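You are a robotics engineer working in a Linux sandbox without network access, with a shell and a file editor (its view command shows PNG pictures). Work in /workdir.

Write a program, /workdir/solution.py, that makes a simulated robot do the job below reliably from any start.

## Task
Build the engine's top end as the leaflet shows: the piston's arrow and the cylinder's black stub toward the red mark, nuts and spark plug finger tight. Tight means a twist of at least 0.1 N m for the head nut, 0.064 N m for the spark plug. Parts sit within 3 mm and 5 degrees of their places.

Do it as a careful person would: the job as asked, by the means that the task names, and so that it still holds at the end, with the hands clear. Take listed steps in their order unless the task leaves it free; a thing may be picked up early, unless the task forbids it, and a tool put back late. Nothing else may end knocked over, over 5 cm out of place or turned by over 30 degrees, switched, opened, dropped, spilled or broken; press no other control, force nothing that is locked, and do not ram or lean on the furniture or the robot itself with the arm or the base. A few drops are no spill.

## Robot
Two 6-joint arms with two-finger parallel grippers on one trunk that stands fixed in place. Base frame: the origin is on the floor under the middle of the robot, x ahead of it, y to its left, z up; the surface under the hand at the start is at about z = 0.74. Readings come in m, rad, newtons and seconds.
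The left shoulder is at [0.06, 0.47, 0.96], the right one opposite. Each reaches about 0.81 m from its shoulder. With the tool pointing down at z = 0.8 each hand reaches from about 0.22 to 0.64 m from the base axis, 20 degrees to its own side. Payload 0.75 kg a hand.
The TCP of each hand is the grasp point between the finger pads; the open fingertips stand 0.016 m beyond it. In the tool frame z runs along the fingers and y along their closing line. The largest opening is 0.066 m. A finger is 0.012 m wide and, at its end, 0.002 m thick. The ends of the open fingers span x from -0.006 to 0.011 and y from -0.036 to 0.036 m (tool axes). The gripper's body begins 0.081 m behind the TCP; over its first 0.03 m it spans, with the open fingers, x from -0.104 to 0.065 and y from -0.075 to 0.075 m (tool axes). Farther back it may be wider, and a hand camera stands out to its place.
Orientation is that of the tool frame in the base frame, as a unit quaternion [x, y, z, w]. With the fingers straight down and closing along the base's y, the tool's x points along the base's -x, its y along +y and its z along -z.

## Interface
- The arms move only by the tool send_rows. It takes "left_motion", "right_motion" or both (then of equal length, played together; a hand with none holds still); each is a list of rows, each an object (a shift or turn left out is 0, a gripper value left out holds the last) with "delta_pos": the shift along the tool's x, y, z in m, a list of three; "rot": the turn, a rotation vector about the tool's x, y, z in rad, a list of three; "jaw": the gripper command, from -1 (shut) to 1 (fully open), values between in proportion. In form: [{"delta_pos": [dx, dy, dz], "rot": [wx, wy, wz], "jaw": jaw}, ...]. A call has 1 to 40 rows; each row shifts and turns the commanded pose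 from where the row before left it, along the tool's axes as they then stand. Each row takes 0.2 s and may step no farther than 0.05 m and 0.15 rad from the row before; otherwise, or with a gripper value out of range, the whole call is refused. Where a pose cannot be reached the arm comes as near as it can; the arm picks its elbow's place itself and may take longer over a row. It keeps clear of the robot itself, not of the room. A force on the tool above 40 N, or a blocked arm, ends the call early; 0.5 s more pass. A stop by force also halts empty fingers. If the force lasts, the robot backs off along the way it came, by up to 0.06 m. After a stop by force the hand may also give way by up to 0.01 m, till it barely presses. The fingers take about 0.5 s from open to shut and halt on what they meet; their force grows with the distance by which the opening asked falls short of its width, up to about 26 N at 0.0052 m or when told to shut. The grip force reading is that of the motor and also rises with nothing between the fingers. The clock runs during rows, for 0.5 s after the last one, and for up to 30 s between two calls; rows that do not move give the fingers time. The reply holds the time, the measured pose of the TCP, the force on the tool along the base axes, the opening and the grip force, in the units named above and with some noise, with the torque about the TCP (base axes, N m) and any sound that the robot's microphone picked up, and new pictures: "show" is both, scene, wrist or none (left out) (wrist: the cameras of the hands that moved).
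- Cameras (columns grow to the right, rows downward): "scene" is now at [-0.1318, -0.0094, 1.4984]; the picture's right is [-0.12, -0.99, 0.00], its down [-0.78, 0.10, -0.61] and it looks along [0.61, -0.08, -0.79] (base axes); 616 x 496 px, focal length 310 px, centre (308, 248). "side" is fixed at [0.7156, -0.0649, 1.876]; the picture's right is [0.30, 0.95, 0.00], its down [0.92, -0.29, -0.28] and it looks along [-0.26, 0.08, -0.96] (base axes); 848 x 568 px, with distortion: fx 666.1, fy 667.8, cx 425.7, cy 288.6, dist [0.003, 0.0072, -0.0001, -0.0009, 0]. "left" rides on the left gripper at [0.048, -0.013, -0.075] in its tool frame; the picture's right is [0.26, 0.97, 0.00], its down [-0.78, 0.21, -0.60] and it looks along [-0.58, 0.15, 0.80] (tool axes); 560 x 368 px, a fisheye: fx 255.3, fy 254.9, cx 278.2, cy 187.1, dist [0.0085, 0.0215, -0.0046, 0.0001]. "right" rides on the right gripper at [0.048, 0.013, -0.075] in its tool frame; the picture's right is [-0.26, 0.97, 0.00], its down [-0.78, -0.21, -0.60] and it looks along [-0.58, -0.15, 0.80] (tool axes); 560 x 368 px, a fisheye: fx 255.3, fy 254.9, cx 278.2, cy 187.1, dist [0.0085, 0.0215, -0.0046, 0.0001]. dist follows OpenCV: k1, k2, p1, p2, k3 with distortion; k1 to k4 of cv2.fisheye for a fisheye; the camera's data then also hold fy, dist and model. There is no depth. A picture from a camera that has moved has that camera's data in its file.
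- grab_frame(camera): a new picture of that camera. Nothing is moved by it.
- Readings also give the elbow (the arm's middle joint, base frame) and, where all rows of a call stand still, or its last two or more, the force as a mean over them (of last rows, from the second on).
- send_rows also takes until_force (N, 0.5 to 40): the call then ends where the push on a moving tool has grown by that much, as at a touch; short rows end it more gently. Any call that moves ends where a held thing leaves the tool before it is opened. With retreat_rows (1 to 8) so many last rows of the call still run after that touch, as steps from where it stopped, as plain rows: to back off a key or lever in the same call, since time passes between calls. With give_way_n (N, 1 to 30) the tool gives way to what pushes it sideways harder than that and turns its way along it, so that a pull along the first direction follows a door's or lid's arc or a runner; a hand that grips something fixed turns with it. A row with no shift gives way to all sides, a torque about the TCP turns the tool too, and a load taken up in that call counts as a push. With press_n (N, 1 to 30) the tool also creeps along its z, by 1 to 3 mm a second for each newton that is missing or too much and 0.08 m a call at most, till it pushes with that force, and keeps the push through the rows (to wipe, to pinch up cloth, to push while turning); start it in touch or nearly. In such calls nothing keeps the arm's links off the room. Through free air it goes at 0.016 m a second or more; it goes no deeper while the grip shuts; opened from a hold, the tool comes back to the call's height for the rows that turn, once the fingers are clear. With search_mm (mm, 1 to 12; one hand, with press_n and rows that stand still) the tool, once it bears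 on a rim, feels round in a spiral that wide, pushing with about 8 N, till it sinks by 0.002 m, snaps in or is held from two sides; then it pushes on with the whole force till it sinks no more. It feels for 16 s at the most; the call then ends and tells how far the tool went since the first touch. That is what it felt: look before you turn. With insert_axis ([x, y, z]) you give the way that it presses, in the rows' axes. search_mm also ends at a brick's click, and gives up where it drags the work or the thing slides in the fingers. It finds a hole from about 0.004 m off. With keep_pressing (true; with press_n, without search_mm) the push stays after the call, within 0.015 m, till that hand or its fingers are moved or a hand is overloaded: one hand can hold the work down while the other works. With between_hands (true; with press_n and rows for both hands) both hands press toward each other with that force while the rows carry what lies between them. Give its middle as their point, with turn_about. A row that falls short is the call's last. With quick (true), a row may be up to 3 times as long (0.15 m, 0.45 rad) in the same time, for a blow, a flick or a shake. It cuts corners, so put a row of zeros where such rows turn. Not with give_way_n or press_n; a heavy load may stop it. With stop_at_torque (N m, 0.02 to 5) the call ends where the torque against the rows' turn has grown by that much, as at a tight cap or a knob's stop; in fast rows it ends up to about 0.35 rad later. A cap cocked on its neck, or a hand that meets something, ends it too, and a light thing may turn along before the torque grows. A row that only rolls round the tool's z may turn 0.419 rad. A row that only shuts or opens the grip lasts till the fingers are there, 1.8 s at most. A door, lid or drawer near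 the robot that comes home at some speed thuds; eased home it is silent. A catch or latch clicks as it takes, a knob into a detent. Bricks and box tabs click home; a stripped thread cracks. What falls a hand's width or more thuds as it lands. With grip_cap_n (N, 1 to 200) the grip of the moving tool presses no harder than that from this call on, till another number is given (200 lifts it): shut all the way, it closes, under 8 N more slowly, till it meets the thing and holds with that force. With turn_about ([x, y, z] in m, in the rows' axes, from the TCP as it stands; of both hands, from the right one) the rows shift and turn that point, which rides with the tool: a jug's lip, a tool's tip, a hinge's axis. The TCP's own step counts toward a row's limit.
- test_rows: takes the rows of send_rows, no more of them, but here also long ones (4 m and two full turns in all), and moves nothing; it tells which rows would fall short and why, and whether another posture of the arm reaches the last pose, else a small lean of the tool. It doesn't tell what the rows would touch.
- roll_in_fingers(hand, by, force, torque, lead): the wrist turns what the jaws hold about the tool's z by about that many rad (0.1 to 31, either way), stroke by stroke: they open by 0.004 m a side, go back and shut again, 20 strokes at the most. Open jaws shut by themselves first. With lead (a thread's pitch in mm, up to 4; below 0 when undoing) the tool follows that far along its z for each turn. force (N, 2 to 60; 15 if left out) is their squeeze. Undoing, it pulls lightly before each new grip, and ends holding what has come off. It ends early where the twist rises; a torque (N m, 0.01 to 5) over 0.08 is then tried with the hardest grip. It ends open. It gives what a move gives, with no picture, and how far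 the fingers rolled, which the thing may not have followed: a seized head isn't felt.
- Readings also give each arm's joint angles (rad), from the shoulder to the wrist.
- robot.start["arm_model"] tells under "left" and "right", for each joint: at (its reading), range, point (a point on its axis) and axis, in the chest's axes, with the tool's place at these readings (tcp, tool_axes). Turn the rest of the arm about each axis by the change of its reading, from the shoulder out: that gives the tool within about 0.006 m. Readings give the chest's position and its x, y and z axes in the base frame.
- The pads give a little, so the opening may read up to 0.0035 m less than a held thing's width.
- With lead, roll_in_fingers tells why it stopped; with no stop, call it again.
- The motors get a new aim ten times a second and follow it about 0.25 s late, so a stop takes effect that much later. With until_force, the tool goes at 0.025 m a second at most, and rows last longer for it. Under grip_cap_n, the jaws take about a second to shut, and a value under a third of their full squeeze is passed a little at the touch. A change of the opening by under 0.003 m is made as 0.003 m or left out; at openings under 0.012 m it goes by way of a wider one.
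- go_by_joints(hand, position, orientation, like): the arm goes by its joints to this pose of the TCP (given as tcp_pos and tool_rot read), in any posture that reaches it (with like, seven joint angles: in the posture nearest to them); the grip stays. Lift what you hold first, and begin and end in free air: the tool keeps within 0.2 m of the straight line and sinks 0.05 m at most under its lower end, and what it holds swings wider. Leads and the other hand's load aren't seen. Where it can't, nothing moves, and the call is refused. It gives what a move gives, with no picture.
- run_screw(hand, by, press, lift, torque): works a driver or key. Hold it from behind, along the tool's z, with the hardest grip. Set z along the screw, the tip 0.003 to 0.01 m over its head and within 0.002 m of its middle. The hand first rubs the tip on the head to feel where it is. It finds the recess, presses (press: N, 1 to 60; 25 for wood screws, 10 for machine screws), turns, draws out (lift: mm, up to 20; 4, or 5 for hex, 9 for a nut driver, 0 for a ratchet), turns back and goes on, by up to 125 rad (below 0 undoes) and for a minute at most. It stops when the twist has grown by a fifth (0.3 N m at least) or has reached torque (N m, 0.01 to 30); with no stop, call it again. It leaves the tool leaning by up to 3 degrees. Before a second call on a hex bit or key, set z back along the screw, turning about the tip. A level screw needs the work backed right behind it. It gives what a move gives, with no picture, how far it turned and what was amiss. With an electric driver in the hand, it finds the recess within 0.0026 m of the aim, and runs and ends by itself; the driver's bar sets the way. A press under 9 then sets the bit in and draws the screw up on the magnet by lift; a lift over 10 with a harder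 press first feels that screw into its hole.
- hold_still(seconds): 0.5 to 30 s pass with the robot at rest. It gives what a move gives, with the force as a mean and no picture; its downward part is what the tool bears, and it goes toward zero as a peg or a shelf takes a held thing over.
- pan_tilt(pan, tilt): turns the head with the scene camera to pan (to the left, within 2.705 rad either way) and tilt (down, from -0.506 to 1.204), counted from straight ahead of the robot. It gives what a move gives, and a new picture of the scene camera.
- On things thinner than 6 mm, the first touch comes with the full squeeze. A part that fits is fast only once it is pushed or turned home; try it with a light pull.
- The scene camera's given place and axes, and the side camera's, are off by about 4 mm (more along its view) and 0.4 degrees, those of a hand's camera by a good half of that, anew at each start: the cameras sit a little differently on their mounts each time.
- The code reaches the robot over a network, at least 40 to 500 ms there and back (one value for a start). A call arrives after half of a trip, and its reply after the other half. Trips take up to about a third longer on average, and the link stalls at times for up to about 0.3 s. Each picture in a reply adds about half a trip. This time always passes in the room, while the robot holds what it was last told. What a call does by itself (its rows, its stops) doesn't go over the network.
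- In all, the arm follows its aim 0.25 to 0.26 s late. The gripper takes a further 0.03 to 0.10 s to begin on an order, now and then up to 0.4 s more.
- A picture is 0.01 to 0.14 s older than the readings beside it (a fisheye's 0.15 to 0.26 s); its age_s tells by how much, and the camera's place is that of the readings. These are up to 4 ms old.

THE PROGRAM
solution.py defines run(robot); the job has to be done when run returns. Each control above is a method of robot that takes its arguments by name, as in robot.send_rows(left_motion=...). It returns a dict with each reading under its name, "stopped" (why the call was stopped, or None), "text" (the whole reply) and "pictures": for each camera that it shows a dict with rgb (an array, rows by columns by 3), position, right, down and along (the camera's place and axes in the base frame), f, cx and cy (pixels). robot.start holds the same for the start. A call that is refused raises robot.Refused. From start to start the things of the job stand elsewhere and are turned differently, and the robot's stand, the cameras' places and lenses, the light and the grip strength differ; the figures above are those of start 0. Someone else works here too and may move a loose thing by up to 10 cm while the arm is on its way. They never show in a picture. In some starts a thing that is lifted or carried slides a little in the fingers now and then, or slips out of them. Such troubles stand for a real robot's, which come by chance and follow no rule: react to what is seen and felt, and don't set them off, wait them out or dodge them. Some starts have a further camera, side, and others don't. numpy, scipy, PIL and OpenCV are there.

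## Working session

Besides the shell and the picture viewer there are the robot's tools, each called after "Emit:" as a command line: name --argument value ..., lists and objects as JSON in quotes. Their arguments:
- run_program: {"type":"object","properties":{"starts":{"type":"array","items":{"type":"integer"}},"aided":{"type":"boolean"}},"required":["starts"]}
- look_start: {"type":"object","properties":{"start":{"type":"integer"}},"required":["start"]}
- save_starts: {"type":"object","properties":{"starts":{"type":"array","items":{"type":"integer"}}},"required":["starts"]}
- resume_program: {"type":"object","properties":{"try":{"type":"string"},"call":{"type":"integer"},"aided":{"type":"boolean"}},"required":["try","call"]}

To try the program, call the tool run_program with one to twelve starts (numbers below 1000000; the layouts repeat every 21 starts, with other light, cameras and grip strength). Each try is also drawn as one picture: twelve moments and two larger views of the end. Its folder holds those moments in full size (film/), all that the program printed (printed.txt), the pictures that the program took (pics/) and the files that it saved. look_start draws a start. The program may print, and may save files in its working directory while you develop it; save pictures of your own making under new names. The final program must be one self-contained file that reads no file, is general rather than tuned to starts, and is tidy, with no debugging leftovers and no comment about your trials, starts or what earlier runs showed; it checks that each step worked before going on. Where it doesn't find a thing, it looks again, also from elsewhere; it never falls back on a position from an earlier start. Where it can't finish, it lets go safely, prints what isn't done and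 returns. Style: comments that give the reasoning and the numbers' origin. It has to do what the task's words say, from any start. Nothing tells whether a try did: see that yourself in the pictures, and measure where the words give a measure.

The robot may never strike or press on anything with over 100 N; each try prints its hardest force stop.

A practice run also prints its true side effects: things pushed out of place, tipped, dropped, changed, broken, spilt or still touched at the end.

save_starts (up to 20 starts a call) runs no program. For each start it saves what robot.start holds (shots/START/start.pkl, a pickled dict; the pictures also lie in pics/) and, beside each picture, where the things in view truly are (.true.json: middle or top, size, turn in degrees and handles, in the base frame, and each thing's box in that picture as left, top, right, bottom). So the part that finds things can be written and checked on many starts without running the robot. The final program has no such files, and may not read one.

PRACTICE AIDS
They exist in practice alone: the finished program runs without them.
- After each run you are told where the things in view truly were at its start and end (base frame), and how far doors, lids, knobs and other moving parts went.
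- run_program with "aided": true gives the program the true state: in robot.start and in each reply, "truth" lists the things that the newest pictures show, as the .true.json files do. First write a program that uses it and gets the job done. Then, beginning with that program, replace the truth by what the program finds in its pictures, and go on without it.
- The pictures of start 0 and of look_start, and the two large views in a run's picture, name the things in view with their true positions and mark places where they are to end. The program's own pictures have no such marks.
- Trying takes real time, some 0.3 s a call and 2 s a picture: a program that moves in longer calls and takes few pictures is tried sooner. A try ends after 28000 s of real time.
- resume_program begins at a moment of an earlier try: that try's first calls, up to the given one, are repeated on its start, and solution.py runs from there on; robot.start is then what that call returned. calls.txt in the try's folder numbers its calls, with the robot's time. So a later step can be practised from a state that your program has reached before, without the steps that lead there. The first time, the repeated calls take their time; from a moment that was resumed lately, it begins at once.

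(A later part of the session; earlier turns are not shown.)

```bash
cd /workdir && cat src/d_parts.py src/e_arm.py
```

```text
# ----------------------------------------------------------------------------------------------
# The work.  All sizes were measured in the hands' pictures, in mm.  The engine's frame stands on
# the table under the middle of its plate, with x toward the red mark.  A part's frame is that
# which it has on the engine, with the origin in the middle of its underside.
# ----------------------------------------------------------------------------------------------

TABLE = 0.74
PLATE, BOARD = 8.0, 10.0                    # thickness of the engine's plate and of a parts board
DECK, EYE, STUD_TOP = 92.2, 125.3, 172.8    # heights of the deck, the rod's eye and the studs' ends
STUDS = [(26.0 * a, 20.5 * b) for a in (1, -1) for b in (1, -1)]
SHEET = 1.2                                 # thickness of a gasket
HEAD_TOP, BOSS = 15.2, 21.6                 # heights of the head's top face and of the plug's seat
PLUG_THREAD = 10.4                          # length of the plug's thread
GASKET_REST = (-60, -55)                    # where on its board a gasket lies, on two blocks
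PIN_HOLE = 16.0                             # height of the pin's hole in the piston
OUTLINE = box(80, 58, 6.6)                  # shared by the deck, the gaskets, cylinder and head
UNDER = pose(R=rx(np.pi))
DOWN = np.diag([-1.0, 1, -1])               # the tool with its fingers down, closing along y


def pierced(shape, z, hole, dark):
    for stud in STUDS:
        shape.mark(ring(hole, 24, stud), z, dark=dark)
    return shape


def engine_shape():
    s = Shape().prism(box(190, 140), 0, PLATE, edges='tbo', dark=1)
    s.mark(np.array([[61.7, -22.9], [91, 0], [61.7, 22.9]]), 8.2, dark=0)
    for a, b in np.sign(STUDS):
        s.mark(ring(16.5, 24, (83 * a, 58 * b)), 9.3, dark=-1)
    for a, b in np.sign(STUDS):
        s.prism(ring(12, 12, (83 * a, 58 * b)), PLATE, 15, edges='')
    s.prism(box(104, 46), PLATE, 22, edges='')
    s.prism(ring(80, 12), -29, 29, pose((0, 0, 48)) @ ALONG_Y, edges='')
    s.prism(ring(30, 12), -39, 39, pose((0, 0, 48)) @ ALONG_Y, edges='')
    s.prism(ring(13, 12), -54, 54, pose((0, 0, 48)) @ ALONG_Y, edges='')
    s.prism(box(80.4, 58.3, 6.8), 45, DECK, edges='t', dark=-1).mark(ring(36.3), DECK)
    for stud in STUDS:
        s.prism(ring(7.2, 32, stud), DECK, STUD_TOP - 2, edges='s')
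        s.prism(ring(7.2, 32, stud), STUD_TOP - 2, STUD_TOP, edges='tso', taper=0.65)
    eye = pose((0, 0, EYE)) @ ALONG_Y
    s.prism(ring(17.2), -6, 6, eye).mark(ring(11.3), 6, eye, 0).mark(ring(11.3), 6, eye @ UNDER, 0)
    return s.prism(box(10.2, 5.8), DECK, EYE - 8, edges='s').done()


def gasket_shape(bore):
    s = Shape().prism(OUTLINE, 0, SHEET, edges='t').mark(ring(bore), SHEET, dark=0)
    return pierced(s, SHEET, 8.8, 0).done()


def piston_shape():
    s = Shape().prism(ring(35.4), 0, 31.6, edges='bs')
    for side in (ALONG_Y, inv(ALONG_Y)):
        s.mark(ring(10.4, 24), 17.3, pose((0, 0, PIN_HOLE)) @ side)
    s.prism(ring(35.4), 31.6, 34, edges='tbs', taper=0.92)
    arrow = [(13, 0), (1.7, 8), (1.7, 2.5), (-11.4, 2.5), (-11.4, -2.5), (1.7, -2.5), (1.7, -8)]
    return s.mark(np.array(arrow), 34).done()


def pin_shape():
    """Unlike the other parts it has its origin in its middle, and its axis along x."""
    s = Shape().prism(ring(9.9, 32), -14.4, 14.4, ALONG_X, edges='s')
    for end in (ALONG_X, inv(ALONG_X)):
        s.prism(ring(9.9, 32), 14.4, 16, end, edges='tbso', taper=0.66).mark(ring(5.3, 24), 16, end)
    return s.done()


def cylinder_shape():
    s = pierced(Shape().prism(OUTLINE, 0, 54).mark(ring(35.5), 54), 54, 8.4, 1)
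    return s.prism(ring(21, 24), 40, 50, pose((0, 0, 20.5)) @ ALONG_X, edges='ts').done()


def head_shape():
    s = Shape().prism(OUTLINE, 0, HEAD_TOP).ribs(OUTLINE, (2.8, 6, 9, 12.4))
    pierced(s, HEAD_TOP, 8.8, 1).prism(ring(22.3), HEAD_TOP, BOSS).mark(ring(11), BOSS)
    for x in (-26, 26):
        for y in (-6.9, 0, 6.9):
            s.prism(box(25.5, 1.1, at=(x, y)), HEAD_TOP, BOSS, edges='tso')
    return s.done()


def nut_shape():
    s = Shape().prism(ring(16.6, 32), 0, 1, edges='bso').mark(ring(7.8, 24), 0, UNDER)
    s.prism(ring(16.6, 32), 1, 3.2, edges='', taper=0.78).prism(hexagon(12.8), 2.9, 15.4)
    return s.prism(hexagon(12.8), 15.4, 16, edges='', taper=0.87).mark(hexagon(7.5), 16).done()


def plug_shape():
    s = Shape().prism(ring(9.3, 24), 0, PLUG_THREAD, edges='bs')
    s.prism(ring(14.6, 24), PLUG_THREAD, 15.6, edges='bs').prism(hexagon(16), 15.6, 26.8)
    s.prism(ring(12.6, 24), 26.8, 42, edges='s', taper=0.93).prism(ring(10.8, 24), 42, 52.4, edges='ts')
    return s.prism(ring(3.9, 24), 52.4, 62, edges='tso').done()


def board_shape(pin_rest):
    """A parts board with the two blocks under its gasket, and the pin's rest or the plug's ring."""
    s = Shape().prism(box(230, 210), 0, BOARD, edges='t')
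    for x in (-30, 30):
        s.prism(box(12, 36, at=np.add(GASKET_REST, (x, 0))), BOARD, 22, edges='')
    if pin_rest:
        return s.prism(box(16, 18.5, at=(60, -52)), BOARD, 23.5, edges='').done()
    return s.prism(ring(22, 12, (60, 55)), BOARD, 26, edges='').done()


def leaflet_shape():
    """An A3 sheet that leans back on a prop; x runs backward from the middle of its foot."""
    side = np.array([(-10, 0), (130, 275), (200, 0)])
    s = Shape().block(*(np.insert(side, 1, y, axis=1) for y in (-215, 215)), edges='')
    return s.mark(box(297, 420, at=(148.5, 0)), 0.3, pose(R=ry(-63 * DEG)), dark=-1).done()


ENGINE, PIN_BOARD, PLUG_BOARD, LEAFLET = engine_shape(), board_shape(True), board_shape(False), leaflet_shape()


# The hand, in the tool's frame.  The fingers' inner faces lean, so that they pinch at their tips.
FINGER = np.array([[8.39, 16.46], [-1.54, 16.13], [-25.8, -51], [19.7, -41]])       # x and z
KNUCKLE = np.array([[19, -37], [-26, -45], [-28.5, -52], [-19, -80], [18, -80], [26, -52]])
TIP = np.array([3.4, 0, 16.3]) * MM
FULL_OPENING = 0.066


def finger_faces(z):
    """How far a finger's inner and outer face stand off the half opening, at this z."""
    return -0.035 + 0.101 * (17 - z), 1.42 + 0.446 * (17 - z)


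@lru_cache(maxsize=32)
def hand_shape(opening_mm):
    s = Shape()
    for side in (-1, 1):
        for outline, faces, edges in ((FINGER, finger_faces(FINGER[:, 1]), 'tbso'),
                                      (KNUCKLE, np.outer([6.5, 26], np.ones(6)), '')):
            s.block(*(np.c_[outline[:, 0], side * (opening_mm / 2 + y), outline[:, 1]]
                      for y in faces), edges=edges)
    s.prism(box(56, 150), -112, -81, edges='').prism(box(60, 64), -225, -112, edges='')
    s.prism(box(76, 46, at=(-66, 0)), -135, -81, edges='')
    return s.prism(box(30, 50, at=(50, 0)), -115, -81, edges='').done()


def hand_balls():
    """Balls (x, y, z, radius, finger) that fill the hand; finger is -1 or 1, and 0 for its body."""
    balls = []
    for z in (16, 14, 11.5, 8.5, 5, 1, -4, -10, -17, -25, -34):
        inner, outer = finger_faces(z)
        x0, x1 = (np.interp(-z, -FINGER[k, 1], FINGER[k, 0]) for k in ([1, 2], [0, 3]))
        r = (outer - inner) / 2
        row = [(x, inner + r, min(z, 16.3 - r), r) for x in np.linspace(x0 + r, x1 - r, 4 if z > 0 else 3)]
        row += [(x, inner, z, 0) for x in (x0, x1)]
        balls += [(x, side * y, z, r, side) for x, y, z, r in row for side in (-1, 1)]
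    balls += [(x, side * 16, z, 12, side) for x in (-16, 0, 15) for z in (-49, -68) for side in (-1, 1)]
    balls += [(x, y, -97, 17, 0) for x in (-12, 12) for y in (-60, -36, -12, 12, 36, 60)]
    balls += [(x, y, -100, 19, 0) for x in (-87, -66) for y in (-8, 8)]
    balls += [(-80, 0, -120, 22, 0), (-45, 0, -118, 16, 0), (42, 0, -108, 16, 0)]
    balls += [(53, y, -84, 14, 0) for y in (-13, 13)]
    balls += [(0, 0, z, 36, 0) for z in (-138, -168, -200)]
    return np.array(balls, float) * [MM, MM, MM, MM, 1]


HAND_BALLS = hand_balls()


def grips(points, azimuths, pitches, bite, width, cost=0.0):
    """Grips in a part's frame: fingers down on a point, pitched about their closing line, then
    turned about the part's z.  The fingertips go `bite` mm beyond the point."""
    pad = pose(bite * MM * Z - TIP)
    return [(pose(np.array(point) * MM, rz(a * DEG) @ ry(-p * DEG) @ DOWN) @ pad, width * MM, cost)
            for point in points for a in azimuths for p in pitches]


class Kind:
    """What is known of a kind of part: its shape and colour, the turns that leave it the same, the
    ways it may lie, the force in N to hold it with, and its grips (tool pose, width between the
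    fingers, and how poor a grip it is)."""

    def __init__(self, name, shape, colour, turns, rests, squeeze, *grips):
        self.name, self.shape, self.colour, self.squeeze = name, shape, colour, squeeze
        self.turns, self.rests = pose(R=turns), pose(R=np.vstack(rests)) @ pose(-shape.middle)
        self.grips, self.widths, self.costs = map(np.array, zip(*sum(grips, [])))
        self.openings = np.minimum(self.widths + 0.014, FULL_OPENING)
        points = np.vstack([shape.corners, shape.point])
        self.skin = points[np.unique(np.rint(points / 0.012), axis=0, return_index=True)[1]]


def spun(step, span=360):
    return rz(np.arange(0, span, step) * DEG)


def lying(rolls):
    """On its side, with these turns about its own axis, and pointing any way."""
    return np.vstack(spun(12)[:, None] @ ry(np.pi / 2) @ rolls)


PITCHES, ALL_PITCHES = range(-35, 56, 5), range(-130, 131, 10)
SHEET_GRIPS = [grips([(x, 0, SHEET / 2)], (0, 180), PITCHES, 4, 58, (x / 20) ** 2) for x in (-24, -12, 0, 12, 24)]
BASE_GASKET = Kind('base gasket', gasket_shape(37.8), 'green', spun(180), [spun(6, 180)], 10, *SHEET_GRIPS)
HEAD_GASKET = Kind('head gasket', gasket_shape(36.5), 'copper', spun(180), [spun(6, 180)], 10, *SHEET_GRIPS)
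PISTON = Kind('piston', piston_shape(), 'grey', spun(360), [spun(12), lying(spun(90))], 200,
              grips([(0, 0, 28.5)], range(0, 360, 10), range(-20, 66, 5), 2.5, 35.4))
PIN = Kind('pin', pin_shape(), 'grey', np.vstack(spun(180)[:, None] @ rx(np.arange(0, 360, 15) * DEG)),
           [spun(10, 180)], 200, grips([(-11, 0, 0), (11, 0, 0)], (0, 180), range(-35, 66, 5), 2.5, 10))
CYLINDER = Kind('cylinder', cylinder_shape(), 'grey', spun(360), [spun(6)], 200,
                grips([(0, 0, 45)], (0, 180), PITCHES, 10, 58),
                grips([(-28.9, 0, 47), (28.9, 0, 47)], (90, 270), PITCHES, 4, 22.2, 3.0))
HEAD = Kind('head', head_shape(), 'grey', spun(180), [spun(6, 180)], 200,
            *(grips([(x, 0, 11)], (0, 180), PITCHES, 3, 58, (x / 10) ** 2) for x in (-10, 0, 10)),
            grips([(0, 0, 20.5)], (-40, -25, 25, 40, 140, 155, 205, 220), PITCHES, 0, 22.2, 3.0))
NUT = Kind('nut', nut_shape(), 'brass', spun(60), [spun(10, 60), lying(spun(60, 60)), spun(15, 60) @ rx(np.pi)], 200,
           grips([(0, 0, 11)], range(0, 360, 60), ALL_PITCHES, 2, 13),
           grips([(0, 0, 10)], range(30, 360, 60), ALL_PITCHES, 2, 15, 2.0))
PLUG = Kind('plug', plug_shape(), 'grey', spun(60), [lying(spun(30, 60))], 200,
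            grips([(0, 0, 22)], range(0, 360, 60), ALL_PITCHES, 2.5, 16),
            grips([(0, 0, 22)], range(30, 360, 60), ALL_PITCHES, 2.5, 18.5, 2.0))
# The large ones come first, so that no small part is seen in a large one's details.
PARTS = [CYLINDER, HEAD, BASE_GASKET, HEAD_GASKET, PISTON, PLUG, PIN] + [NUT] * len(STUDS)

# ----------------------------------------------------------------------------------------------
# The arms' geometry, from robot.start["arm_model"].  Joints: waist, shoulder, elbow, forearm roll,
# wrist pitch and wrist roll; the left arm's readings are mirrored to match the right's.
# ----------------------------------------------------------------------------------------------

SHOULDER = {'left': np.array([0.06, 0.47, 0.96]), 'right': np.array([0.06, -0.47, 0.96])}
MIRROR = {'left': np.array([-1, 1, 1, -1, 1, -1]), 'right': np.ones(6)}
UPPER_ARM, KINK = np.hypot(0.3, 0.05955), np.arctan2(0.05955, 0.3)
FOREARM, WRIST_TO_TCP = 0.3, 0.1997


def links(side, q):
    """Poses of the upper arm (at the shoulder), forearm (at the elbow) and tool, for any many q."""
    q = np.moveaxis(q, -1, 0)
    upper, fore = rz(q[0]) @ ry(q[1] + KINK), rz(q[0]) @ ry(q[1] + q[2])
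    elbow = SHOULDER[side] + upper[..., 2] * UPPER_ARM
    R = fore @ rz(q[3]) @ ry(q[4]) @ rz(q[5])
    tcp = elbow + fore[..., 2] * FOREARM + R[..., 2] * WRIST_TO_TCP
    return pose(SHOULDER[side], upper), pose(elbow, fore), pose(tcp, R)


def tool_pose(side, q):
    return links(side, q)[2]


def joint_slopes(side, q, point=None):
    """How a point on the tool shifts, and the tool turns, for each joint (6 x 6, base axes)."""
    upper, fore, tool = links(side, q)
    wrist = tool[:3, 3] - tool[:3, 2] * WRIST_TO_TCP
    axes = np.array([Z, upper[:3, 1], upper[:3, 1], fore[:3, 2],
                     fore[:3, :3] @ rz(q[3]) @ Y, tool[:3, 2]])
    origins = np.array([upper[:3, 3], upper[:3, 3], fore[:3, 3], wrist, wrist, wrist])
    return np.c_[np.cross(axes, (tool[:3, 3] if point is None else point) - origins), axes].T


def joints_for(side, T):
    """Joint angles for tool poses; out of reach the elbow is straight."""
    w = T[..., :3, 3] - T[..., :3, 2] * WRIST_TO_TCP - SHOULDER[side]
    cosine = ((w * w).sum(-1) - UPPER_ARM ** 2 - FOREARM ** 2) / (2 * UPPER_ARM * FOREARM)
    bend = np.arccos(np.clip(cosine, -1, 1))
    waist = np.arctan2(w[..., 1], w[..., 0])
    lean = (np.arctan2(np.hypot(w[..., 0], w[..., 1]), w[..., 2])
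            - np.arctan2(FOREARM * np.sin(bend), UPPER_ARM + FOREARM * np.cos(bend)))
    M = (rz(waist) @ ry(lean + bend)).swapaxes(-1, -2) @ T[..., :3, :3]
    return np.stack([waist, lean - KINK, bend + KINK, np.arctan2(M[..., 1, 2], M[..., 0, 2]),
                     np.arccos(np.clip(M[..., 2, 2], -1, 1)), np.arctan2(M[..., 2, 1], -M[..., 2, 0])], -1)


def strain(q):
    """What a posture costs: nothing in the middle of the joints' ranges, infinite beyond them.

    The elbow keeps 0.25 rad from straight, for the controller stops just short of that; the
    shoulder doesn't lean back to the stand; the wrist stays bent, for the controller can't take it
    through straight.  A stretched arm follows badly, and its friction reads as a large force.
    """
    room = np.stack([q[..., 2] - KINK - 0.25, 2.75 - q[..., 2], q[..., 1] + 0.4, 1.2 - q[..., 1],
                     2.9 - np.abs(q[..., 3]), 2.05 - q[..., 4], q[..., 4] - 0.2,
                     2.9 - np.abs(q[..., 5]), 1.75 - np.abs(q[..., 0])], -1)
    cost = (np.maximum(1 - room / 0.4, 0) ** 2).sum(-1) + 0.05 * np.abs(q[..., 3]) ** 2
    cost += 3 * np.maximum(1 - room[..., 0] / 0.8, 0) ** 2
    return np.where(room.min(-1) < 0, np.inf, cost)


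def gravity_torques(side, q):
    """On each joint, N m; the links' masses are rough, for a fitted factor goes with them."""
    _, fore, tool = links(side, q)
    elbow, tcp = fore[:3, 3], tool[:3, 3]
    masses = [((SHOULDER[side] + elbow) / 2, 0.9, 2), (elbow + fore[:3, 2] * FOREARM / 2, 0.6, 3),
              (tcp - tool[:3, 2] * 0.12, 0.9, 6)]
    return sum(-9.81 * kg * joint_slopes(side, q, point)[2] * (np.arange(6) < carried_by)
               for point, kg, carried_by in masses)
```

```bash
cd /workdir && cat src/f_belief.py src/g_motion.py
```

```text
# ----------------------------------------------------------------------------------------------
# What is believed: one Kalman filter over the errors of the arms, the cameras' mounts and the
# poses of all things.  Each fit of a shape to a picture is a measurement of it, so that every
# look at the engine also tells more of where the hand truly is.
# ----------------------------------------------------------------------------------------------

class Belief:
    def __init__(self):
        self.P, self.members = np.zeros((0, 0)), []

    def enrol(self, member, cov):
        member.slot = slice(len(self.P), len(self.P) + len(cov))
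        self.P = np.pad(self.P, (0, len(cov)))
        self.members.append(member)
        self.forget(member, cov)

    def forget(self, member, cov):
        self.P[member.slot], self.P[:, member.slot] = 0, 0
        self.P[member.slot, member.slot] = cov

    def relative(self, viewer, frame):
        """The pose of a frame as seen from another, and how it depends on the filter's state."""
        M = inv(viewer.T) @ frame.T
        return M, frame.slopes(len(self.P)) - adjoint(inv(M)) @ viewer.slopes(len(self.P))

    def doubt_between(self, viewer, frame):
        J = self.relative(viewer, frame)[1]
        return J @ self.P @ J.T

    def update(self, J, before, change, after):
        """A measurement moved the quantity J x by `change`, and took its doubt from before to after."""
        gain = np.linalg.solve(before, J @ self.P).T
        self.P -= gain @ (before - after) @ gain.T
        self.P = (self.P + self.P.T) / 2
        step = gain @ change
        for member in self.members:
            member.absorb(step[member.slot])

    def tell(self, frame, rows, misses, sigmas):
        """Measures some components of a frame's change of pose directly."""
        J = np.asarray(rows) @ frame.slopes(len(self.P))
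        own = J @ self.P @ J.T
        self.update(J, own + np.diag(np.square(sigmas)), np.asarray(misses), np.zeros_like(own))


class Frame:
    """A doubtful pose that stands in the room or rides on a parent frame."""

    def __init__(self, belief, local, cov, parent=None):
        self.belief, self.local, self.parent = belief, local, parent
        belief.enrol(self, cov)

    @property
    def T(self):
        return self.local if self.parent is None else self.parent.T @ self.local

    def slopes(self, size):
        J = np.zeros((6, size))
        if self.parent is not None:
            J = adjoint(inv(self.local)) @ self.parent.slopes(size)
        J[:, self.slot] += np.eye(6)
        return J

    def absorb(self, change):
        self.local = nudged(self.local, change)

    def set(self, local, cov, parent=None):
        self.local, self.parent = local, parent
        self.belief.forget(self, cov)

    def loosen(self, cov):
        self.belief.P[self.slot, self.slot] += cov


class Thing(Frame):
    """`trust` rises with each sighting and falls with each miss; at 0 its place isn't known."""

    def __init__(self, belief, shape, kind=None):
        super().__init__(belief, np.eye(4), doubt(1, 1))
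        self.shape, self.kind, self.trust = shape, kind, 0

    @property
    def middle(self):
        return carry(self.T, self.shape.middle)

# ----------------------------------------------------------------------------------------------
# Moving an arm.  Its true joint angles are those read, plus a fixed offset, plus a sag that grows
# with the torque of gravity, plus a slop that changes as it travels.  Friction holds each joint
# until its command is ahead by a certain play, so the command leads on the side that it moves to.
# ----------------------------------------------------------------------------------------------

OFFSET = np.array([1.5, 1.5, 1.5, 2.5, 2.0, 3.0]) * DEG     # the tool is off by 2 to 6 degrees
SAG = np.array([0.0, 2.0, 5.0, 5.0, 5.0, 0.0]) * 1e-3       # rad per N m; mean and spread alike
SLOP = np.array([0.7, 0.9, 1.3, 2.5, 2.2, 3.0]) * 1e-3      # rad, what the other two leave over
SLOP_TRAVEL = 0.3                                           # rad of travel in which it is renewed
PLAY = np.array([2.0, 5.5, 6.5, 5.0, 4.0, 3.5]) * 1e-3      # rad to either side, and for the
PLAY_BY_LOAD = np.array([0, 1.7, 0, 0, 0, 0]) * 1e-3        # shoulder more for each N m it bears
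STIFFNESS = np.array([150.0, 110, 250, 35, 60, 12])         # N m per rad, from the torque readings
ROW_LIMITS = np.array([0.048, 0.145])                       # m and rad, just under the interface's
GENTLE = 0.08       # share of those limits at which the arm stops without overshooting
LINK = Shape().prism(box(76, 76), -30, 300, edges='').done()


class Trouble(Exception):
    """A step that didn't work; it may be tried anew."""


class Arm:
    def __init__(self, belief, side, start):
        self.belief, self.side = belief, side
        self.error = np.r_[np.zeros(6), SAG * 0.7, np.zeros(6)]
        belief.enrol(self, np.diag(np.r_[OFFSET, SAG + 1e-6, SLOP] ** 2))
        self.held, self.grasp, self.width = None, None, 0.0     # a part, its pose in the tool's frame
        self.q, self.way_out = None, None       # way_out: a pose to back off to, among guides
        self.read(start)
        self.lead = np.array([0, -0.008, 0, 0, 0, 0])       # the arm rests a little below its command
        self.halt()
        self.lens = View(start['pictures'][side])
        mount = inv(tool_pose(side, self.q)) @ self.lens.told
        self.camera = Frame(belief, mount, doubt(2.5, 0.3), self)
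        self.lens.blank(self.lens.covered([(hand_shape(66), inv(mount))], 12))

    def read(self, reply):
        """Takes in the readings.  The joints read in steps of 1.5 mrad but the TCP and the elbow
        to 0.1 mm, so all are fitted together."""
        side = self.side
        coarse = np.array(reply[side + '_joint angles'])[[0, 1, 3, 4, 5, 6]] * MIRROR[side]
        _, fore, tool = links(side, coarse)
        R = Rotation.from_quat(reply[side + '_tool_rot']).as_matrix()
        misses = np.r_[reply[side + '_tcp_pos'] - tool[:3, 3], turn_of(R @ tool[:3, :3].T),
                       reply[side + '_elbow'] - fore[:3, 3], np.zeros(6)]
        elbow = joint_slopes(side, coarse, fore[:3, 3])[:3] * (np.arange(6) < 2)
        slopes = np.vstack([joint_slopes(side, coarse), elbow, np.eye(6)])
        weights = 1 / np.repeat([0.1e-3, 0.8e-3, 0.1e-3, 0.55e-3], [3, 3, 3, 6])
        q = coarse + np.linalg.lstsq(slopes * weights[:, None], misses * weights, rcond=None)[0]
        if self.q is not None:
            self._renew_slop(np.exp(-norm(q - self.q) / SLOP_TRAVEL / 2))
        self.q, self.gravity = q, gravity_torques(side, q)
        self.opening = reply[side + '_grip_width']
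        self.torque = np.array(reply[side + '_ft_torque'])
        self._pose = None

    def _renew_slop(self, kept):
        P, i = self.belief.P, np.arange(self.slot.stop - 6, self.slot.stop)
        P[i] *= kept
        P[:, i] *= kept
        P[i, i] += SLOP ** 2 * (1 - kept ** 2)
        self.error[12:] *= kept

    @property
    def bias(self):
        return self.error[:6] + self.error[6:12] * self.gravity + self.error[12:]

    @property
    def true_q(self):
        return self.q + self.bias

    @property
    def T(self):
        if self._pose is None:
            self._pose = tool_pose(self.side, self.true_q)
        return self._pose

    def slopes(self, size):
        own = adjoint(pose(R=self.T[:3, :3].T)) @ joint_slopes(self.side, self.true_q)
        J = np.zeros((6, size))
        J[:, self.slot] = np.c_[own, own * self.gravity, own]
        return J

    def absorb(self, change):
        self.error, self._pose = self.error + change, None

    @property
    def shape(self):
        return hand_shape(round(self.opening / MM, 1))

    def body(self, q=None):
        """The arm as shapes with their poses, to keep clear of and to look past."""
        upper, fore, tool = links(self.side, self.true_q if q is None else q)
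        return [(self.shape, tool), (LINK, fore), (LINK, upper)]

    def strain(self, q):
        return strain(q - self.error[:6])

    def halt(self):
        """Takes note that the command now lies where the arm is."""
        self.aim, self.meant, self.way = self.q.copy(), self.true_q, np.zeros(6)

    def play(self, q):
        return PLAY + PLAY_BY_LOAD * np.abs(gravity_torques(self.side, q))

    def rows_to(self, aim, pace):
        """Rows that take the command to these joint angles, at a share of the top speed."""
        count = 1
        while True:
            poses = tool_pose(self.side, np.linspace(self.aim, aim, count + 1))
            steps = np.array([change_between(a, b) for a, b in zip(poses, poses[1:])])
            sizes = np.linalg.norm(steps.reshape(-1, 2, 3), axis=2) / ROW_LIMITS
            size = max(sizes.max(), np.abs(aim - self.aim).max() / count / 0.2) / pace
            if size <= 1:
                self.aim = aim
                return [{'delta_pos': s[:3].tolist(), 'rot': s[3:].tolist()} for s in steps]
            count = max(count + 1, int(count * size))

    def rows_along(self, path, pace, force=np.zeros(3)):
        """Rows that take the true joints along a path, pressing with a force (N, base axes).

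        Where joints turn round, a row of its own takes up most of their play first, so that all
        set out together.
        """
        rows, ahead = [], self.lead - self.bias
        ahead += joint_slopes(self.side, path[-1])[:3].T @ force / STIFFNESS
        for goal in path:
            way = np.where(np.abs(goal - self.meant) > 0.2e-3, np.sign(goal - self.meant), self.way)
            play = self.play(goal)
            if (np.abs(way - self.way) * play).max() > 0.012:
                rows += self.rows_to(self.meant + ahead + (0.85 * way + 0.15 * self.way) * play,
                                     max(pace, 2 * GENTLE))
            rows += self.rows_to(goal + ahead + way * play, pace)
            self.meant, self.way = goal, way
        return rows
```

```bash
cd /workdir && cat src/h_rig.py src/j_spot.py
```

```text
# ----------------------------------------------------------------------------------------------
# The robot as a whole: moves that keep clear of all that is known, and looks that keep it known.
# ----------------------------------------------------------------------------------------------

STAND = Shape().prism(box(600, 1400, at=(-115, 0)), 0, 838, edges='')      # the robot's own table
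for _y in (-470, 470):
    STAND.prism(ring(190, 12, (60, _y)), 838, 990, edges='')
STAND.done()
FAR = 0.03                  # clearances beyond this aren't told apart
FIT_FLOOR = doubt(0.15, 0.15)       # what the shapes' own errors leave of any fit
LYING_DOUBT = doubt(8, 8)           # of a loose part, before it has been measured
RANDOM = np.random.default_rng(0)


def jaw_value(opening):
    return float(np.clip(2 * opening / FULL_OPENING - 1, -1, 1))


def cheapest(costs, count):
    return np.argsort(costs)[:min(np.isfinite(costs).sum(), count)]


def clearance(side, q, opening, obstacles, load=None, limit=FAR):
    """For each of many postures: the least gap between the arm, with the points `load` of what it
    holds (in the tool's frame), and the table or the obstacles."""
    _, fore, tool = links(side, q)
    load = np.zeros((0, 3)) if load is None else load
    hand = HAND_BALLS[:, :3] + np.multiply.outer(opening / 2, np.outer(HAND_BALLS[:, 4], Y))
    points = np.concatenate([carry(tool, hand), carry(tool, load),
                             carry(fore, np.outer([0.05, 0.12, 0.19, 0.25], Z))], 1)
    radii = np.r_[HAND_BALLS[:, 3], np.zeros(len(load)), [0.04] * 4]
    gaps = np.minimum(points[..., 2] - TABLE - radii, limit)
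    low, high = points.min(1) - limit - 0.04, points.max(1) + limit + 0.04
    for shape, T in obstacles:
        corners = carry(T, shape.corners)
        k = np.flatnonzero(((high > corners.min(0)) & (low < corners.max(0))).all(1))
        local, grown = carry(inv(T), points[k]), (radii + limit)[:, None]
        i, j = np.nonzero(((local > shape.low - grown) & (local < shape.high + grown)).all(2))
        for few in (radii[j] < 0.008, radii[j] >= 0.008):
            a, b = i[few], j[few]
            if len(a):
                gap = shape.distance(local[a, b], limit + radii[b].max()) - radii[b]
                gaps[k[a], b] = np.minimum(gaps[k[a], b], gap)
    return gaps.min(1)


class Rig:
    def __init__(self, robot):
        self.robot, self.belief = robot, Belief()
        self.left, self.right = self.arms = [Arm(self.belief, s, robot.start) for s in SHOULDER]
        self.engine, *self.boards, self.leaflet = self.fixtures = [
            Thing(self.belief, shape) for shape in (ENGINE, PIN_BOARD, PLUG_BOARD, LEAFLET)]
        self.parts = [Thing(self.belief, kind.shape, kind) for kind in PARTS]
        self.room = [(STAND, np.eye(4))]

    @property
    def things(self):
        return [thing for thing in self.fixtures + self.parts if thing.trust]

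    @property
    def loose(self):
        return [part for part in self.parts if part.trust and part.parent is None]

    def other(self, arm):
        return self.left if arm is self.right else self.right

    # -- Talking to the robot --------------------------------------------------------------------

    def send(self, rows, **options):
        """Plays rows, given for each arm, and tells whether they ran to their end.  A stop takes
        the command back to where the arm is."""
        longest = max(map(len, rows.values()))
        for first in range(0, longest, 40):
            motions = {arm.side + '_motion': (r + [{}] * (longest - len(r)))[first:first + 40]
                       for arm, r in rows.items()}
            self.reply = self.robot.send_rows(**motions, **options)
            for arm in self.arms:
                arm.read(self.reply)
            if self.reply['stopped']:
                break
        # No push that is asked for bends a joint by 0.15 rad; that arm has given up on the way.
        halted = [arm for arm in rows if self.reply['stopped'] or np.abs(arm.aim - arm.q).max() > 0.15]
        for arm in halted:
            arm.halt()
        for arm in self.arms:
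            if arm.held is not None and arm.opening < arm.width - 0.005:
                part, arm.held = arm.held, None
                part.set(part.T, LYING_DOUBT)
                part.trust = 0
                raise Trouble('the %s has slipped out' % part.kind.name)
        return not halted

    def jaw(self, arm, opening, squeeze=200):
        self.send({arm: [{'jaw': jaw_value(opening)}]}, grip_cap_n=squeeze)

    def line(self, arm, goal):
        """Joint angles along the straight line to a pose, from where the tool is meant to be."""
        start = tool_pose(arm.side, arm.meant)
        change = change_between(start, goal)
        count = int(max(norm(change[:3]), norm(change[3:]) * 0.15) / 0.0075) + 1
        path = [joints_for(arm.side, between(start, goal, k / count)) for k in range(count + 1)]
        if np.abs(np.diff(path, axis=0)).max() > 0.6 or path[-1][2] < KINK + 0.1:
            raise Trouble('the line is out of reach')
        return path[1:]

    def slide(self, arm, goal, force=np.zeros(3), pace=GENTLE):
        for _ in range(2):      # the joints' friction alone may pass for the force that stops a move
            if self.send({arm: arm.rows_along(self.line(arm, goal), pace, force) + [{}]}):
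                return

    def relax(self, arm):
        """Sets the command where the arm is, so that it won't spring when the fingers open."""
        arm.meant, arm.way = arm.true_q, np.zeros(6)
        self.send({arm: arm.rows_to(arm.q + arm.lead, 2 * GENTLE)})

    def settle(self, arm, goal, toward, within=0.6 * MM, point=TIP, tries=6):
        """Brings a point of the tool to its goal in free air, ready to go on `toward` a direction.

        Each try is a run-up of 6 mm along that direction, so the joints' play is always taken up
        alike; what is left of the miss then tells by how much the command has to lead.
        """
        *path, back = self.line(arm, shifted(goal, -0.006 * toward))
        q = joints_for(arm.side, goal)
        beyond = back - np.where(q > back, 1, -1) * (0.003 + 0.3 * arm.play(q))
        rows = arm.rows_along(path, 2 * GENTLE) if path else []
        for gain in [1.0] + [0.7] * (tries - 1):
            rows += arm.rows_along([beyond, back], 2 * GENTLE) + arm.rows_along([q], GENTLE)
            ended = self.send({arm: rows + [{}] * 2})
            rows, miss = [], carry(goal, point) - carry(arm.T, point)
            if not ended:
                continue
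            if norm(miss - 0.6 * toward * (miss @ toward)) < within:
                return True
            # A turn of under half a degree does no harm and isn't worth upsetting the wrist for.
            twist = turn_of(goal[:3, :3] @ arm.T[:3, :3].T)
            twist -= unit(twist) * min(norm(twist), 0.008)
            step = np.linalg.solve(joint_slopes(arm.side, q, carry(arm.T, point)), np.r_[miss, twist])
            arm.lead = np.clip(arm.lead + gain * step, -0.045, 0.045)
        return False

    # -- Finding a way ---------------------------------------------------------------------------

    def obstacles(self, arm, but=(), other_arm=True):
        found = [(t.shape, t.T) for t in self.things if t not in but and t is not arm.held]
        return found + self.room + (self.other(arm).body() if other_arm else [])

    def gaps(self, arm, q, opening=None):
        load = None if arm.held is None else carry(arm.held.local, arm.held.kind.skin)
        return clearance(arm.side, q, arm.opening if opening is None else opening,
                         self.obstacles(arm), load)

    def waypoints(self, arm, ends, extra):
        """Postures drawn back and raised from both ends of a way, and random ones about those."""
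        lifts = [(back, up) for back in (0, 0.05, 0.11) for up in (0, 0.05, 0.12)][1:]
        nodes = [joints_for(arm.side, shifted(tool_pose(arm.side, q), up * Z) @ pose(-back * Z))
                 for q in ends for back, up in lifts]
        nodes += [q + lift * np.array([0, -1, bend, 0, 1 - bend, 0])
                  for q in ends for lift in (0.12, 0.3, 0.55) for bend in (0.0, 1.0)]
        nodes = np.array(nodes + [self.home(arm)])
        a, b = nodes[RANDOM.integers(len(nodes), size=(2, extra))]
        nodes = np.vstack([nodes, a + (b - a) * RANDOM.random((extra, 6)) ** 2
                           + RANDOM.normal(0, 0.12, (extra, 6))])
        nodes = nodes[arm.strain(nodes) < 3]
        return nodes[self.gaps(arm, nodes) > 0.01]

    def route(self, arm, goal):
        """The shortest clear way by the joints.  It keeps 25 mm clear, or less if it must; near its
        ends the gap need only grow as the way goes on."""
        ends = np.array([arm.true_q, goal])
        end_gaps, end_places = self.gaps(arm, ends), tool_pose(arm.side, ends)[:, :3, 3]
        for margin, extra in ((0.025, 40), (0.016, 120), (0.01, 250)):
            nodes = np.vstack([ends, self.waypoints(arm, ends, extra)])
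            lengths = np.linalg.norm((nodes[:, None] - nodes) * [0.5, 0.5, 0.4, 0.15, 0.2, 0.1], axis=2)
            costs, checked = lengths + 0.03, set()
            while len(checked) < 3 * extra:
                before = dijkstra(costs, indices=1, return_predecessors=True)[1]
                if before[0] < 0:
                    break
                way = [0]
                while way[-1] != 1:
                    way.append(before[way[-1]])
                new = [edge for edge in zip(way, way[1:]) if edge not in checked]
                if not new:
                    return nodes[way[1:]]
                for a, b in new:
                    checked.add((a, b))
                    q = np.linspace(nodes[a], nodes[b], int(lengths[a, b] / 0.012) + 2)
                    gone = np.linalg.norm(tool_pose(arm.side, q)[:, None, :3, 3] - end_places, axis=2)
                    needed = np.minimum((end_gaps - 0.001 + 8 * margin * gone).min(1), margin)
                    if (self.gaps(arm, q) < needed).any():
                        costs[a, b] = costs[b, a] = np.inf
                        break
            note('route fails at', margin, arm.side, ends, end_gaps)  #D
        raise Trouble('no clear way for the %s arm' % arm.side)

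    def travel(self, arm, goal):
        """Goes to joint angles; a still row at each corner keeps the arm from cutting it."""
        for pace in (1.0 if arm.held is None else 0.7, 0.4, 0.3):
            rows = [row for q in self.route(arm, goal) for row in arm.rows_along([q], pace) + [{}]]
            if self.send({arm: rows}):
                return
        raise Trouble("the %s arm is stopped on its way" % arm.side)

    def home(self, arm):
        """Above its own side of the table, where the arm hides little from the head's camera."""
        y = SHOULDER[arm.side][1]
        return joints_for(arm.side, pose((0.36, 0.9 * y, 1.02), ry(-0.3) @ DOWN))

    # -- Looking ---------------------------------------------------------------------------------

    def shoot(self, *arms):
        """Pictures from these hands; a still row lets the arms come to rest first."""
        self.send({arm: [{}] for arm in arms}, show='wrist')
        views = [View(self.reply['pictures'][arm.side]) for arm in arms]
        for arm, view in zip(arms, views):
            view.camera = arm.camera
            if arm.held is None and arm.opening > 0.03:
                self.track(view, arm, 0.55)
        return views

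    def arrange(self, view, but=()):
        """Tells a picture where its camera is now believed to be, and what may hide things in it."""
        view.T, view.covers = view.camera.T, []
        bodies = [(t.shape, t.T) for t in self.things if t not in but]
        bodies += [body for arm in self.arms for body in arm.body()[(arm in but):]]
        for shape, T in bodies:
            if shape is not LINK or view.camera.parent is None:
                view.covers.append((shape, inv(view.T) @ T))

    def measure(self, view, frame):
        """Fits a frame's shape to a picture, about where it is believed to be; changes nothing."""
        self.arrange(view, [frame])
        shape = frame.shape
        M, J = self.belief.relative(view.camera, frame)
        cov = J @ self.belief.P @ J.T + FIT_FLOOR
        i = view.edges(shape, M)[0]
        if len(i) < 12:
            return Fit(M, cov, 0.0, len(i))
        view.keep_covers_near(carry(M, shape.middle), shape.radius + 0.02)
        changes = RANDOM.multivariate_normal(np.zeros(6), cov, 40)
        guesses = [nudged(M, change) for change in changes]
        points = shape.point[i[::len(i) // 12]]
        moves = np.array([view.pixel(carry(T, points)) for T in guesses]) - view.pixel(carry(M, points))
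        slide, warp = moves.mean(1).std(0).max(), (moves - moves.mean(1, keepdims=True)).std()
        starts = [M]
        if slide > 1.3 or warp > 1.3:
            guesses = [M] + guesses[:int(2 * warp ** 2)]
            starts += [T for _, T in view.scan(shape, guesses, min(int(3 * slide + 2), 70))[:3]]
        fits = [view.fit(shape, T, cov, M, 2.3) for T in starts]
        for fit in fits:
            change = change_between(M, fit.T)
            fit.surprise = float(np.sqrt(change @ np.linalg.solve(cov, change)))
        return max(fits, key=lambda fit: fit.score - 0.004 * fit.surprise ** 2)

    def accept(self, view, frame, fit):
        M, J = self.belief.relative(view.camera, frame)
        self.belief.update(J, J @ self.belief.P @ J.T + FIT_FLOOR, change_between(M, fit.T), fit.cov)

    def track(self, view, frame, least=0.4):
        """Measures a frame and takes that in, if the shape fits and is where it could be."""
        fit = self.measure(view, frame)
        fit.good = fit.count >= 12 and fit.score > least and fit.surprise < 5.5
        if fit.good:
            self.accept(view, frame, fit)
        return fit

    def vantage(self, arm, points, distance, slope, unlike=(), avoid=()):
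        """The cost and the joint angles of the best look at these points with the hand's camera:
        from about this slope, not along the rays `unlike`, and clear of the bodies `avoid` too."""
        middle, mount = points.mean(0), arm.camera.local
        radial = heading(middle - SHOULDER[arm.side])
        R = np.array([rz(radial + a * DEG) @ ry(-p * DEG) @ DOWN
                      for a in range(-135, 136, 15) for p in range(-30, 61, 10)])
        reach = np.repeat([1.0, 1.25, 1.6], len(R))
        R = np.tile(R, (3, 1, 1))
        rays = R @ unit(TIP - 0.004 * X - mount[:3, 3])         # between the fingertips
        eyes = middle - rays * distance * reach[:, None]
        q = joints_for(arm.side, pose(eyes - R @ mount[:3, 3], R))
        cost = arm.strain(q) + 3 * (reach - 1) + 2 * (np.arcsin(-rays[:, 2]) - slope) ** 2
        cost += 0.15 * np.linalg.norm(q - arm.true_q, axis=1)
        for direction in unlike:
            cost += 16 * np.maximum(rays @ direction - 0.5, 0) ** 2
        order = cheapest(cost, 500)
        order = order[self.gaps(arm, q[order]) > 0.018]
        order = order[clearance(arm.side, q[order], arm.opening, avoid) > 0.025][:50]
        if not len(order):
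            return np.inf, None
        blocking = [(shape, inv(T)) for shape, T in self.obstacles(arm) + list(avoid)[:1]]
        for k in order:
            hidden = np.any([shape.hides(carry(back, eyes[k]), carry(back, points), -0.5 * MM)
                             for shape, back in blocking], axis=0)
            cost[k] += 6 * hidden.mean()
        best = order[np.argmin(cost[order])]
        return cost[best], q[best]

# ----------------------------------------------------------------------------------------------
# Telling parts in a picture: colour says where to try, and a part's edges and outline must fit.
# ----------------------------------------------------------------------------------------------

SIGHT = 0.42                    # m; farther from a hand's camera a nut is under 10 pixels wide


def ramp(value, low, high):
    return np.clip((value - low) / (high - low), 0, 1)


def blobs(mask, least):
    """The pixels of each connected patch that has at least so many."""
    count, labels, stats, _ = cv2.connectedComponentsWithStats(mask.astype(np.uint8))
    return [np.argwhere(labels == k)[:, ::-1] for k in range(1, count) if stats[k, 4] >= least]


def hues(view):
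    """Redness and blueness against green, which don't change with the light's strength, and the
    pixels that may be wood."""
    logs = np.log(view.soft + 12)
    red, blue = logs[..., 0] - logs[..., 1], logs[..., 2] - logs[..., 1]
    return red, blue, (red > 0.1) & (blue < -0.18) & (view.clear > 0)


def middle_height(shape):
    """About how high a loose part's middle lies, on the table, a board or its rest."""
    return TABLE + max(0.018, 0.005 + (shape.high - shape.low).min() / 2)


class Tints:
    """How much of each part's colour each pixel of the table has, from 0 to 1.

    Colours count from that of the wood, which takes out the camera's cast.  On the engine's dark
    plate, metal is what is bright.  Pixels that show known things, or no table, are `taken`.
    """

    def __init__(self, view, bounds, engine):
        self.view, self.bounds = view, bounds
        ground = view.on_level(np.dstack(np.meshgrid(range(view.width), range(view.height))), TABLE)[..., :2]
        self.taken = view.covered(view.covers, 4, TABLE + 0.012) | (view.clear == 0)
        self.taken |= ((ground < bounds[0]) | (ground > bounds[1] + 0.1)).any(2)
        plate = view.covered([(ENGINE, inv(view.T) @ engine)], 3) & ~self.taken
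        red, blue, wood = hues(view)
        if wood.any():
            red, blue = red - np.median(red[wood]), blue - np.median(blue[wood])
        grey, bright = ramp(blue, 0.1, 0.22), view.soft.mean(2)
        if plate.any():
            grey[plate] *= ramp(bright[plate] / np.percentile(bright[plate], 35), 1.3, 1.7)
        self.maps = {'grey': grey, 'green': ramp(-red, 0.33, 0.48),
                     'brass': ramp(-blue - red, 0.15, 0.35) * (blue < -0.1),
                     'copper': ramp(red - np.maximum(blue, 0), 0.08, 0.18) * (red < 0.6)}

    def of(self, kind):
        return (self.maps[kind.colour] * ~self.taken).astype(np.float32)

    def peaks(self, kind):
        """Places where a patch of a part's colour lies that is about as large as the part."""
        x, y = np.meshgrid(*(np.arange(a, b, 0.003) for a, b in self.bounds.T))
        places, radius = np.dstack([x, y, np.full_like(x, middle_height(kind.shape))]), kind.shape.radius / 0.003
        tint = sample(self.of(kind), self.view.project(places))
        _, labels, stats, _ = cv2.connectedComponentsWithStats(grown(tint > 0.4, 1).astype(np.uint8))
        size = np.bincount(labels.ravel(), tint.ravel()) / radius ** 2
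        blurred = cv2.GaussianBlur(tint * ((size > 0.25) & (size < 3.5))[labels], (0, 0), radius / 2)
        top = (blurred == cv2.dilate(blurred, np.ones((9, 9)))) & (blurred > 0.1)
        return places[top][np.argsort(-blurred[top])][:6]

    def take(self, shape, T):
        self.taken |= grown(self.view.outline(shape, T), 3)

    def in_sight(self, shape, T):
        """Whether all of a shape is in the picture, and little of it is hidden."""
        return (norm(T[:3, 3]) < SIGHT and self.view.shows(self.view.pixel(carry(T, shape.corners))).all()
                and self.taken[self.view.outline(shape, T)].mean() < 0.3)

    def filling(self, kind, T):
        """The share of a part's outline that has its colour, less the colour that spills out."""
        inside, tint = self.view.outline(kind.shape, T), self.of(kind)
        spill = tint[grown(inside, int(np.sqrt(inside.sum()) / 2)) & ~grown(inside, 2)].sum()
        return float((tint[inside].sum() - spill) / ((inside & ~self.taken).sum() + 1))

    def recognise(self, kind, place):
        """The best fit of a part near a place.  It is tried all ways that it may lie, and then
        tilted, for it may rest on an edge."""
        view, shape, centred = self.view, kind.shape, pose(kind.shape.middle)
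        view.covers, pixels = [], view.f[0] / norm(place - view.T[:3, 3])       # to a metre
        spread = int(shape.radius * pixels > 40) + 1
        found = view.scan(shape, inv(view.T) @ pose(place) @ kind.rests,
                          int((0.006 + shape.radius / 4) * pixels), spread)
        for degrees, spread in ((9, spread), (4, 1)):
            tilted = [T @ centred @ pose(R=turn(v)) @ inv(centred)
                      for _, T in found[:8] for v in RANDOM.normal(0, degrees * DEG, (5, 3))]
            found = view.scan(shape, [T for _, T in found[:8]] + tilted, 4, spread)
        fits = [view.fit(shape, T, doubt_at(doubt(4, 8), inv(centred)), width=1.7) for _, T in found[:6]]
        fit = max(fits, key=lambda f: f.score + 0.3 * self.filling(kind, f.T), default=Fit(None, None, 0.0, 0))
        # A part's own shape scores 0.45 to 0.9, another's 0.4 at most unless it fills the patch
        # badly.  Glare takes the colour from a metal, so a high score makes up for some filling.
        fit.good = (fit.score > 0.42 and fit.score + 0.4 * self.filling(kind, fit.T) > 0.62
                    and self.in_sight(shape, fit.T))
        return fit


def stub_evidence(view, T):
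    """Above 0 if a cylinder at T has its black stub at its +x end, below 0 if at the other.

    The middle of the end that is in sight is compared with the fins to both sides of it: it is
    a sixth as bright with the stub (about 1.2), and alike without (about -0.5).
    """
    eye = inv(T)[:3, 3]
    end = np.sign(eye[0])
    if abs(eye[0]) - 0.04 < 0.3 * norm(eye):
        return 0.0
    levels = []
    for x, y in ((45, 0), (40, 19), (40, -19)):
        patch = np.array([(end * x, y + dy, z) for dy in (-3, 0, 3) for z in np.arange(15, 27.5, 0.5)]) * MM
        uv = view.pixel(carry(T, patch))
        if view.shows(uv).all():
            levels.append(sample(view.soft, uv).mean())
        elif not levels:
            return 0.0
    return float(end * (np.log(max(levels[1:]) / levels[0]) - 0.6)) if levels[1:] else 0.0
```

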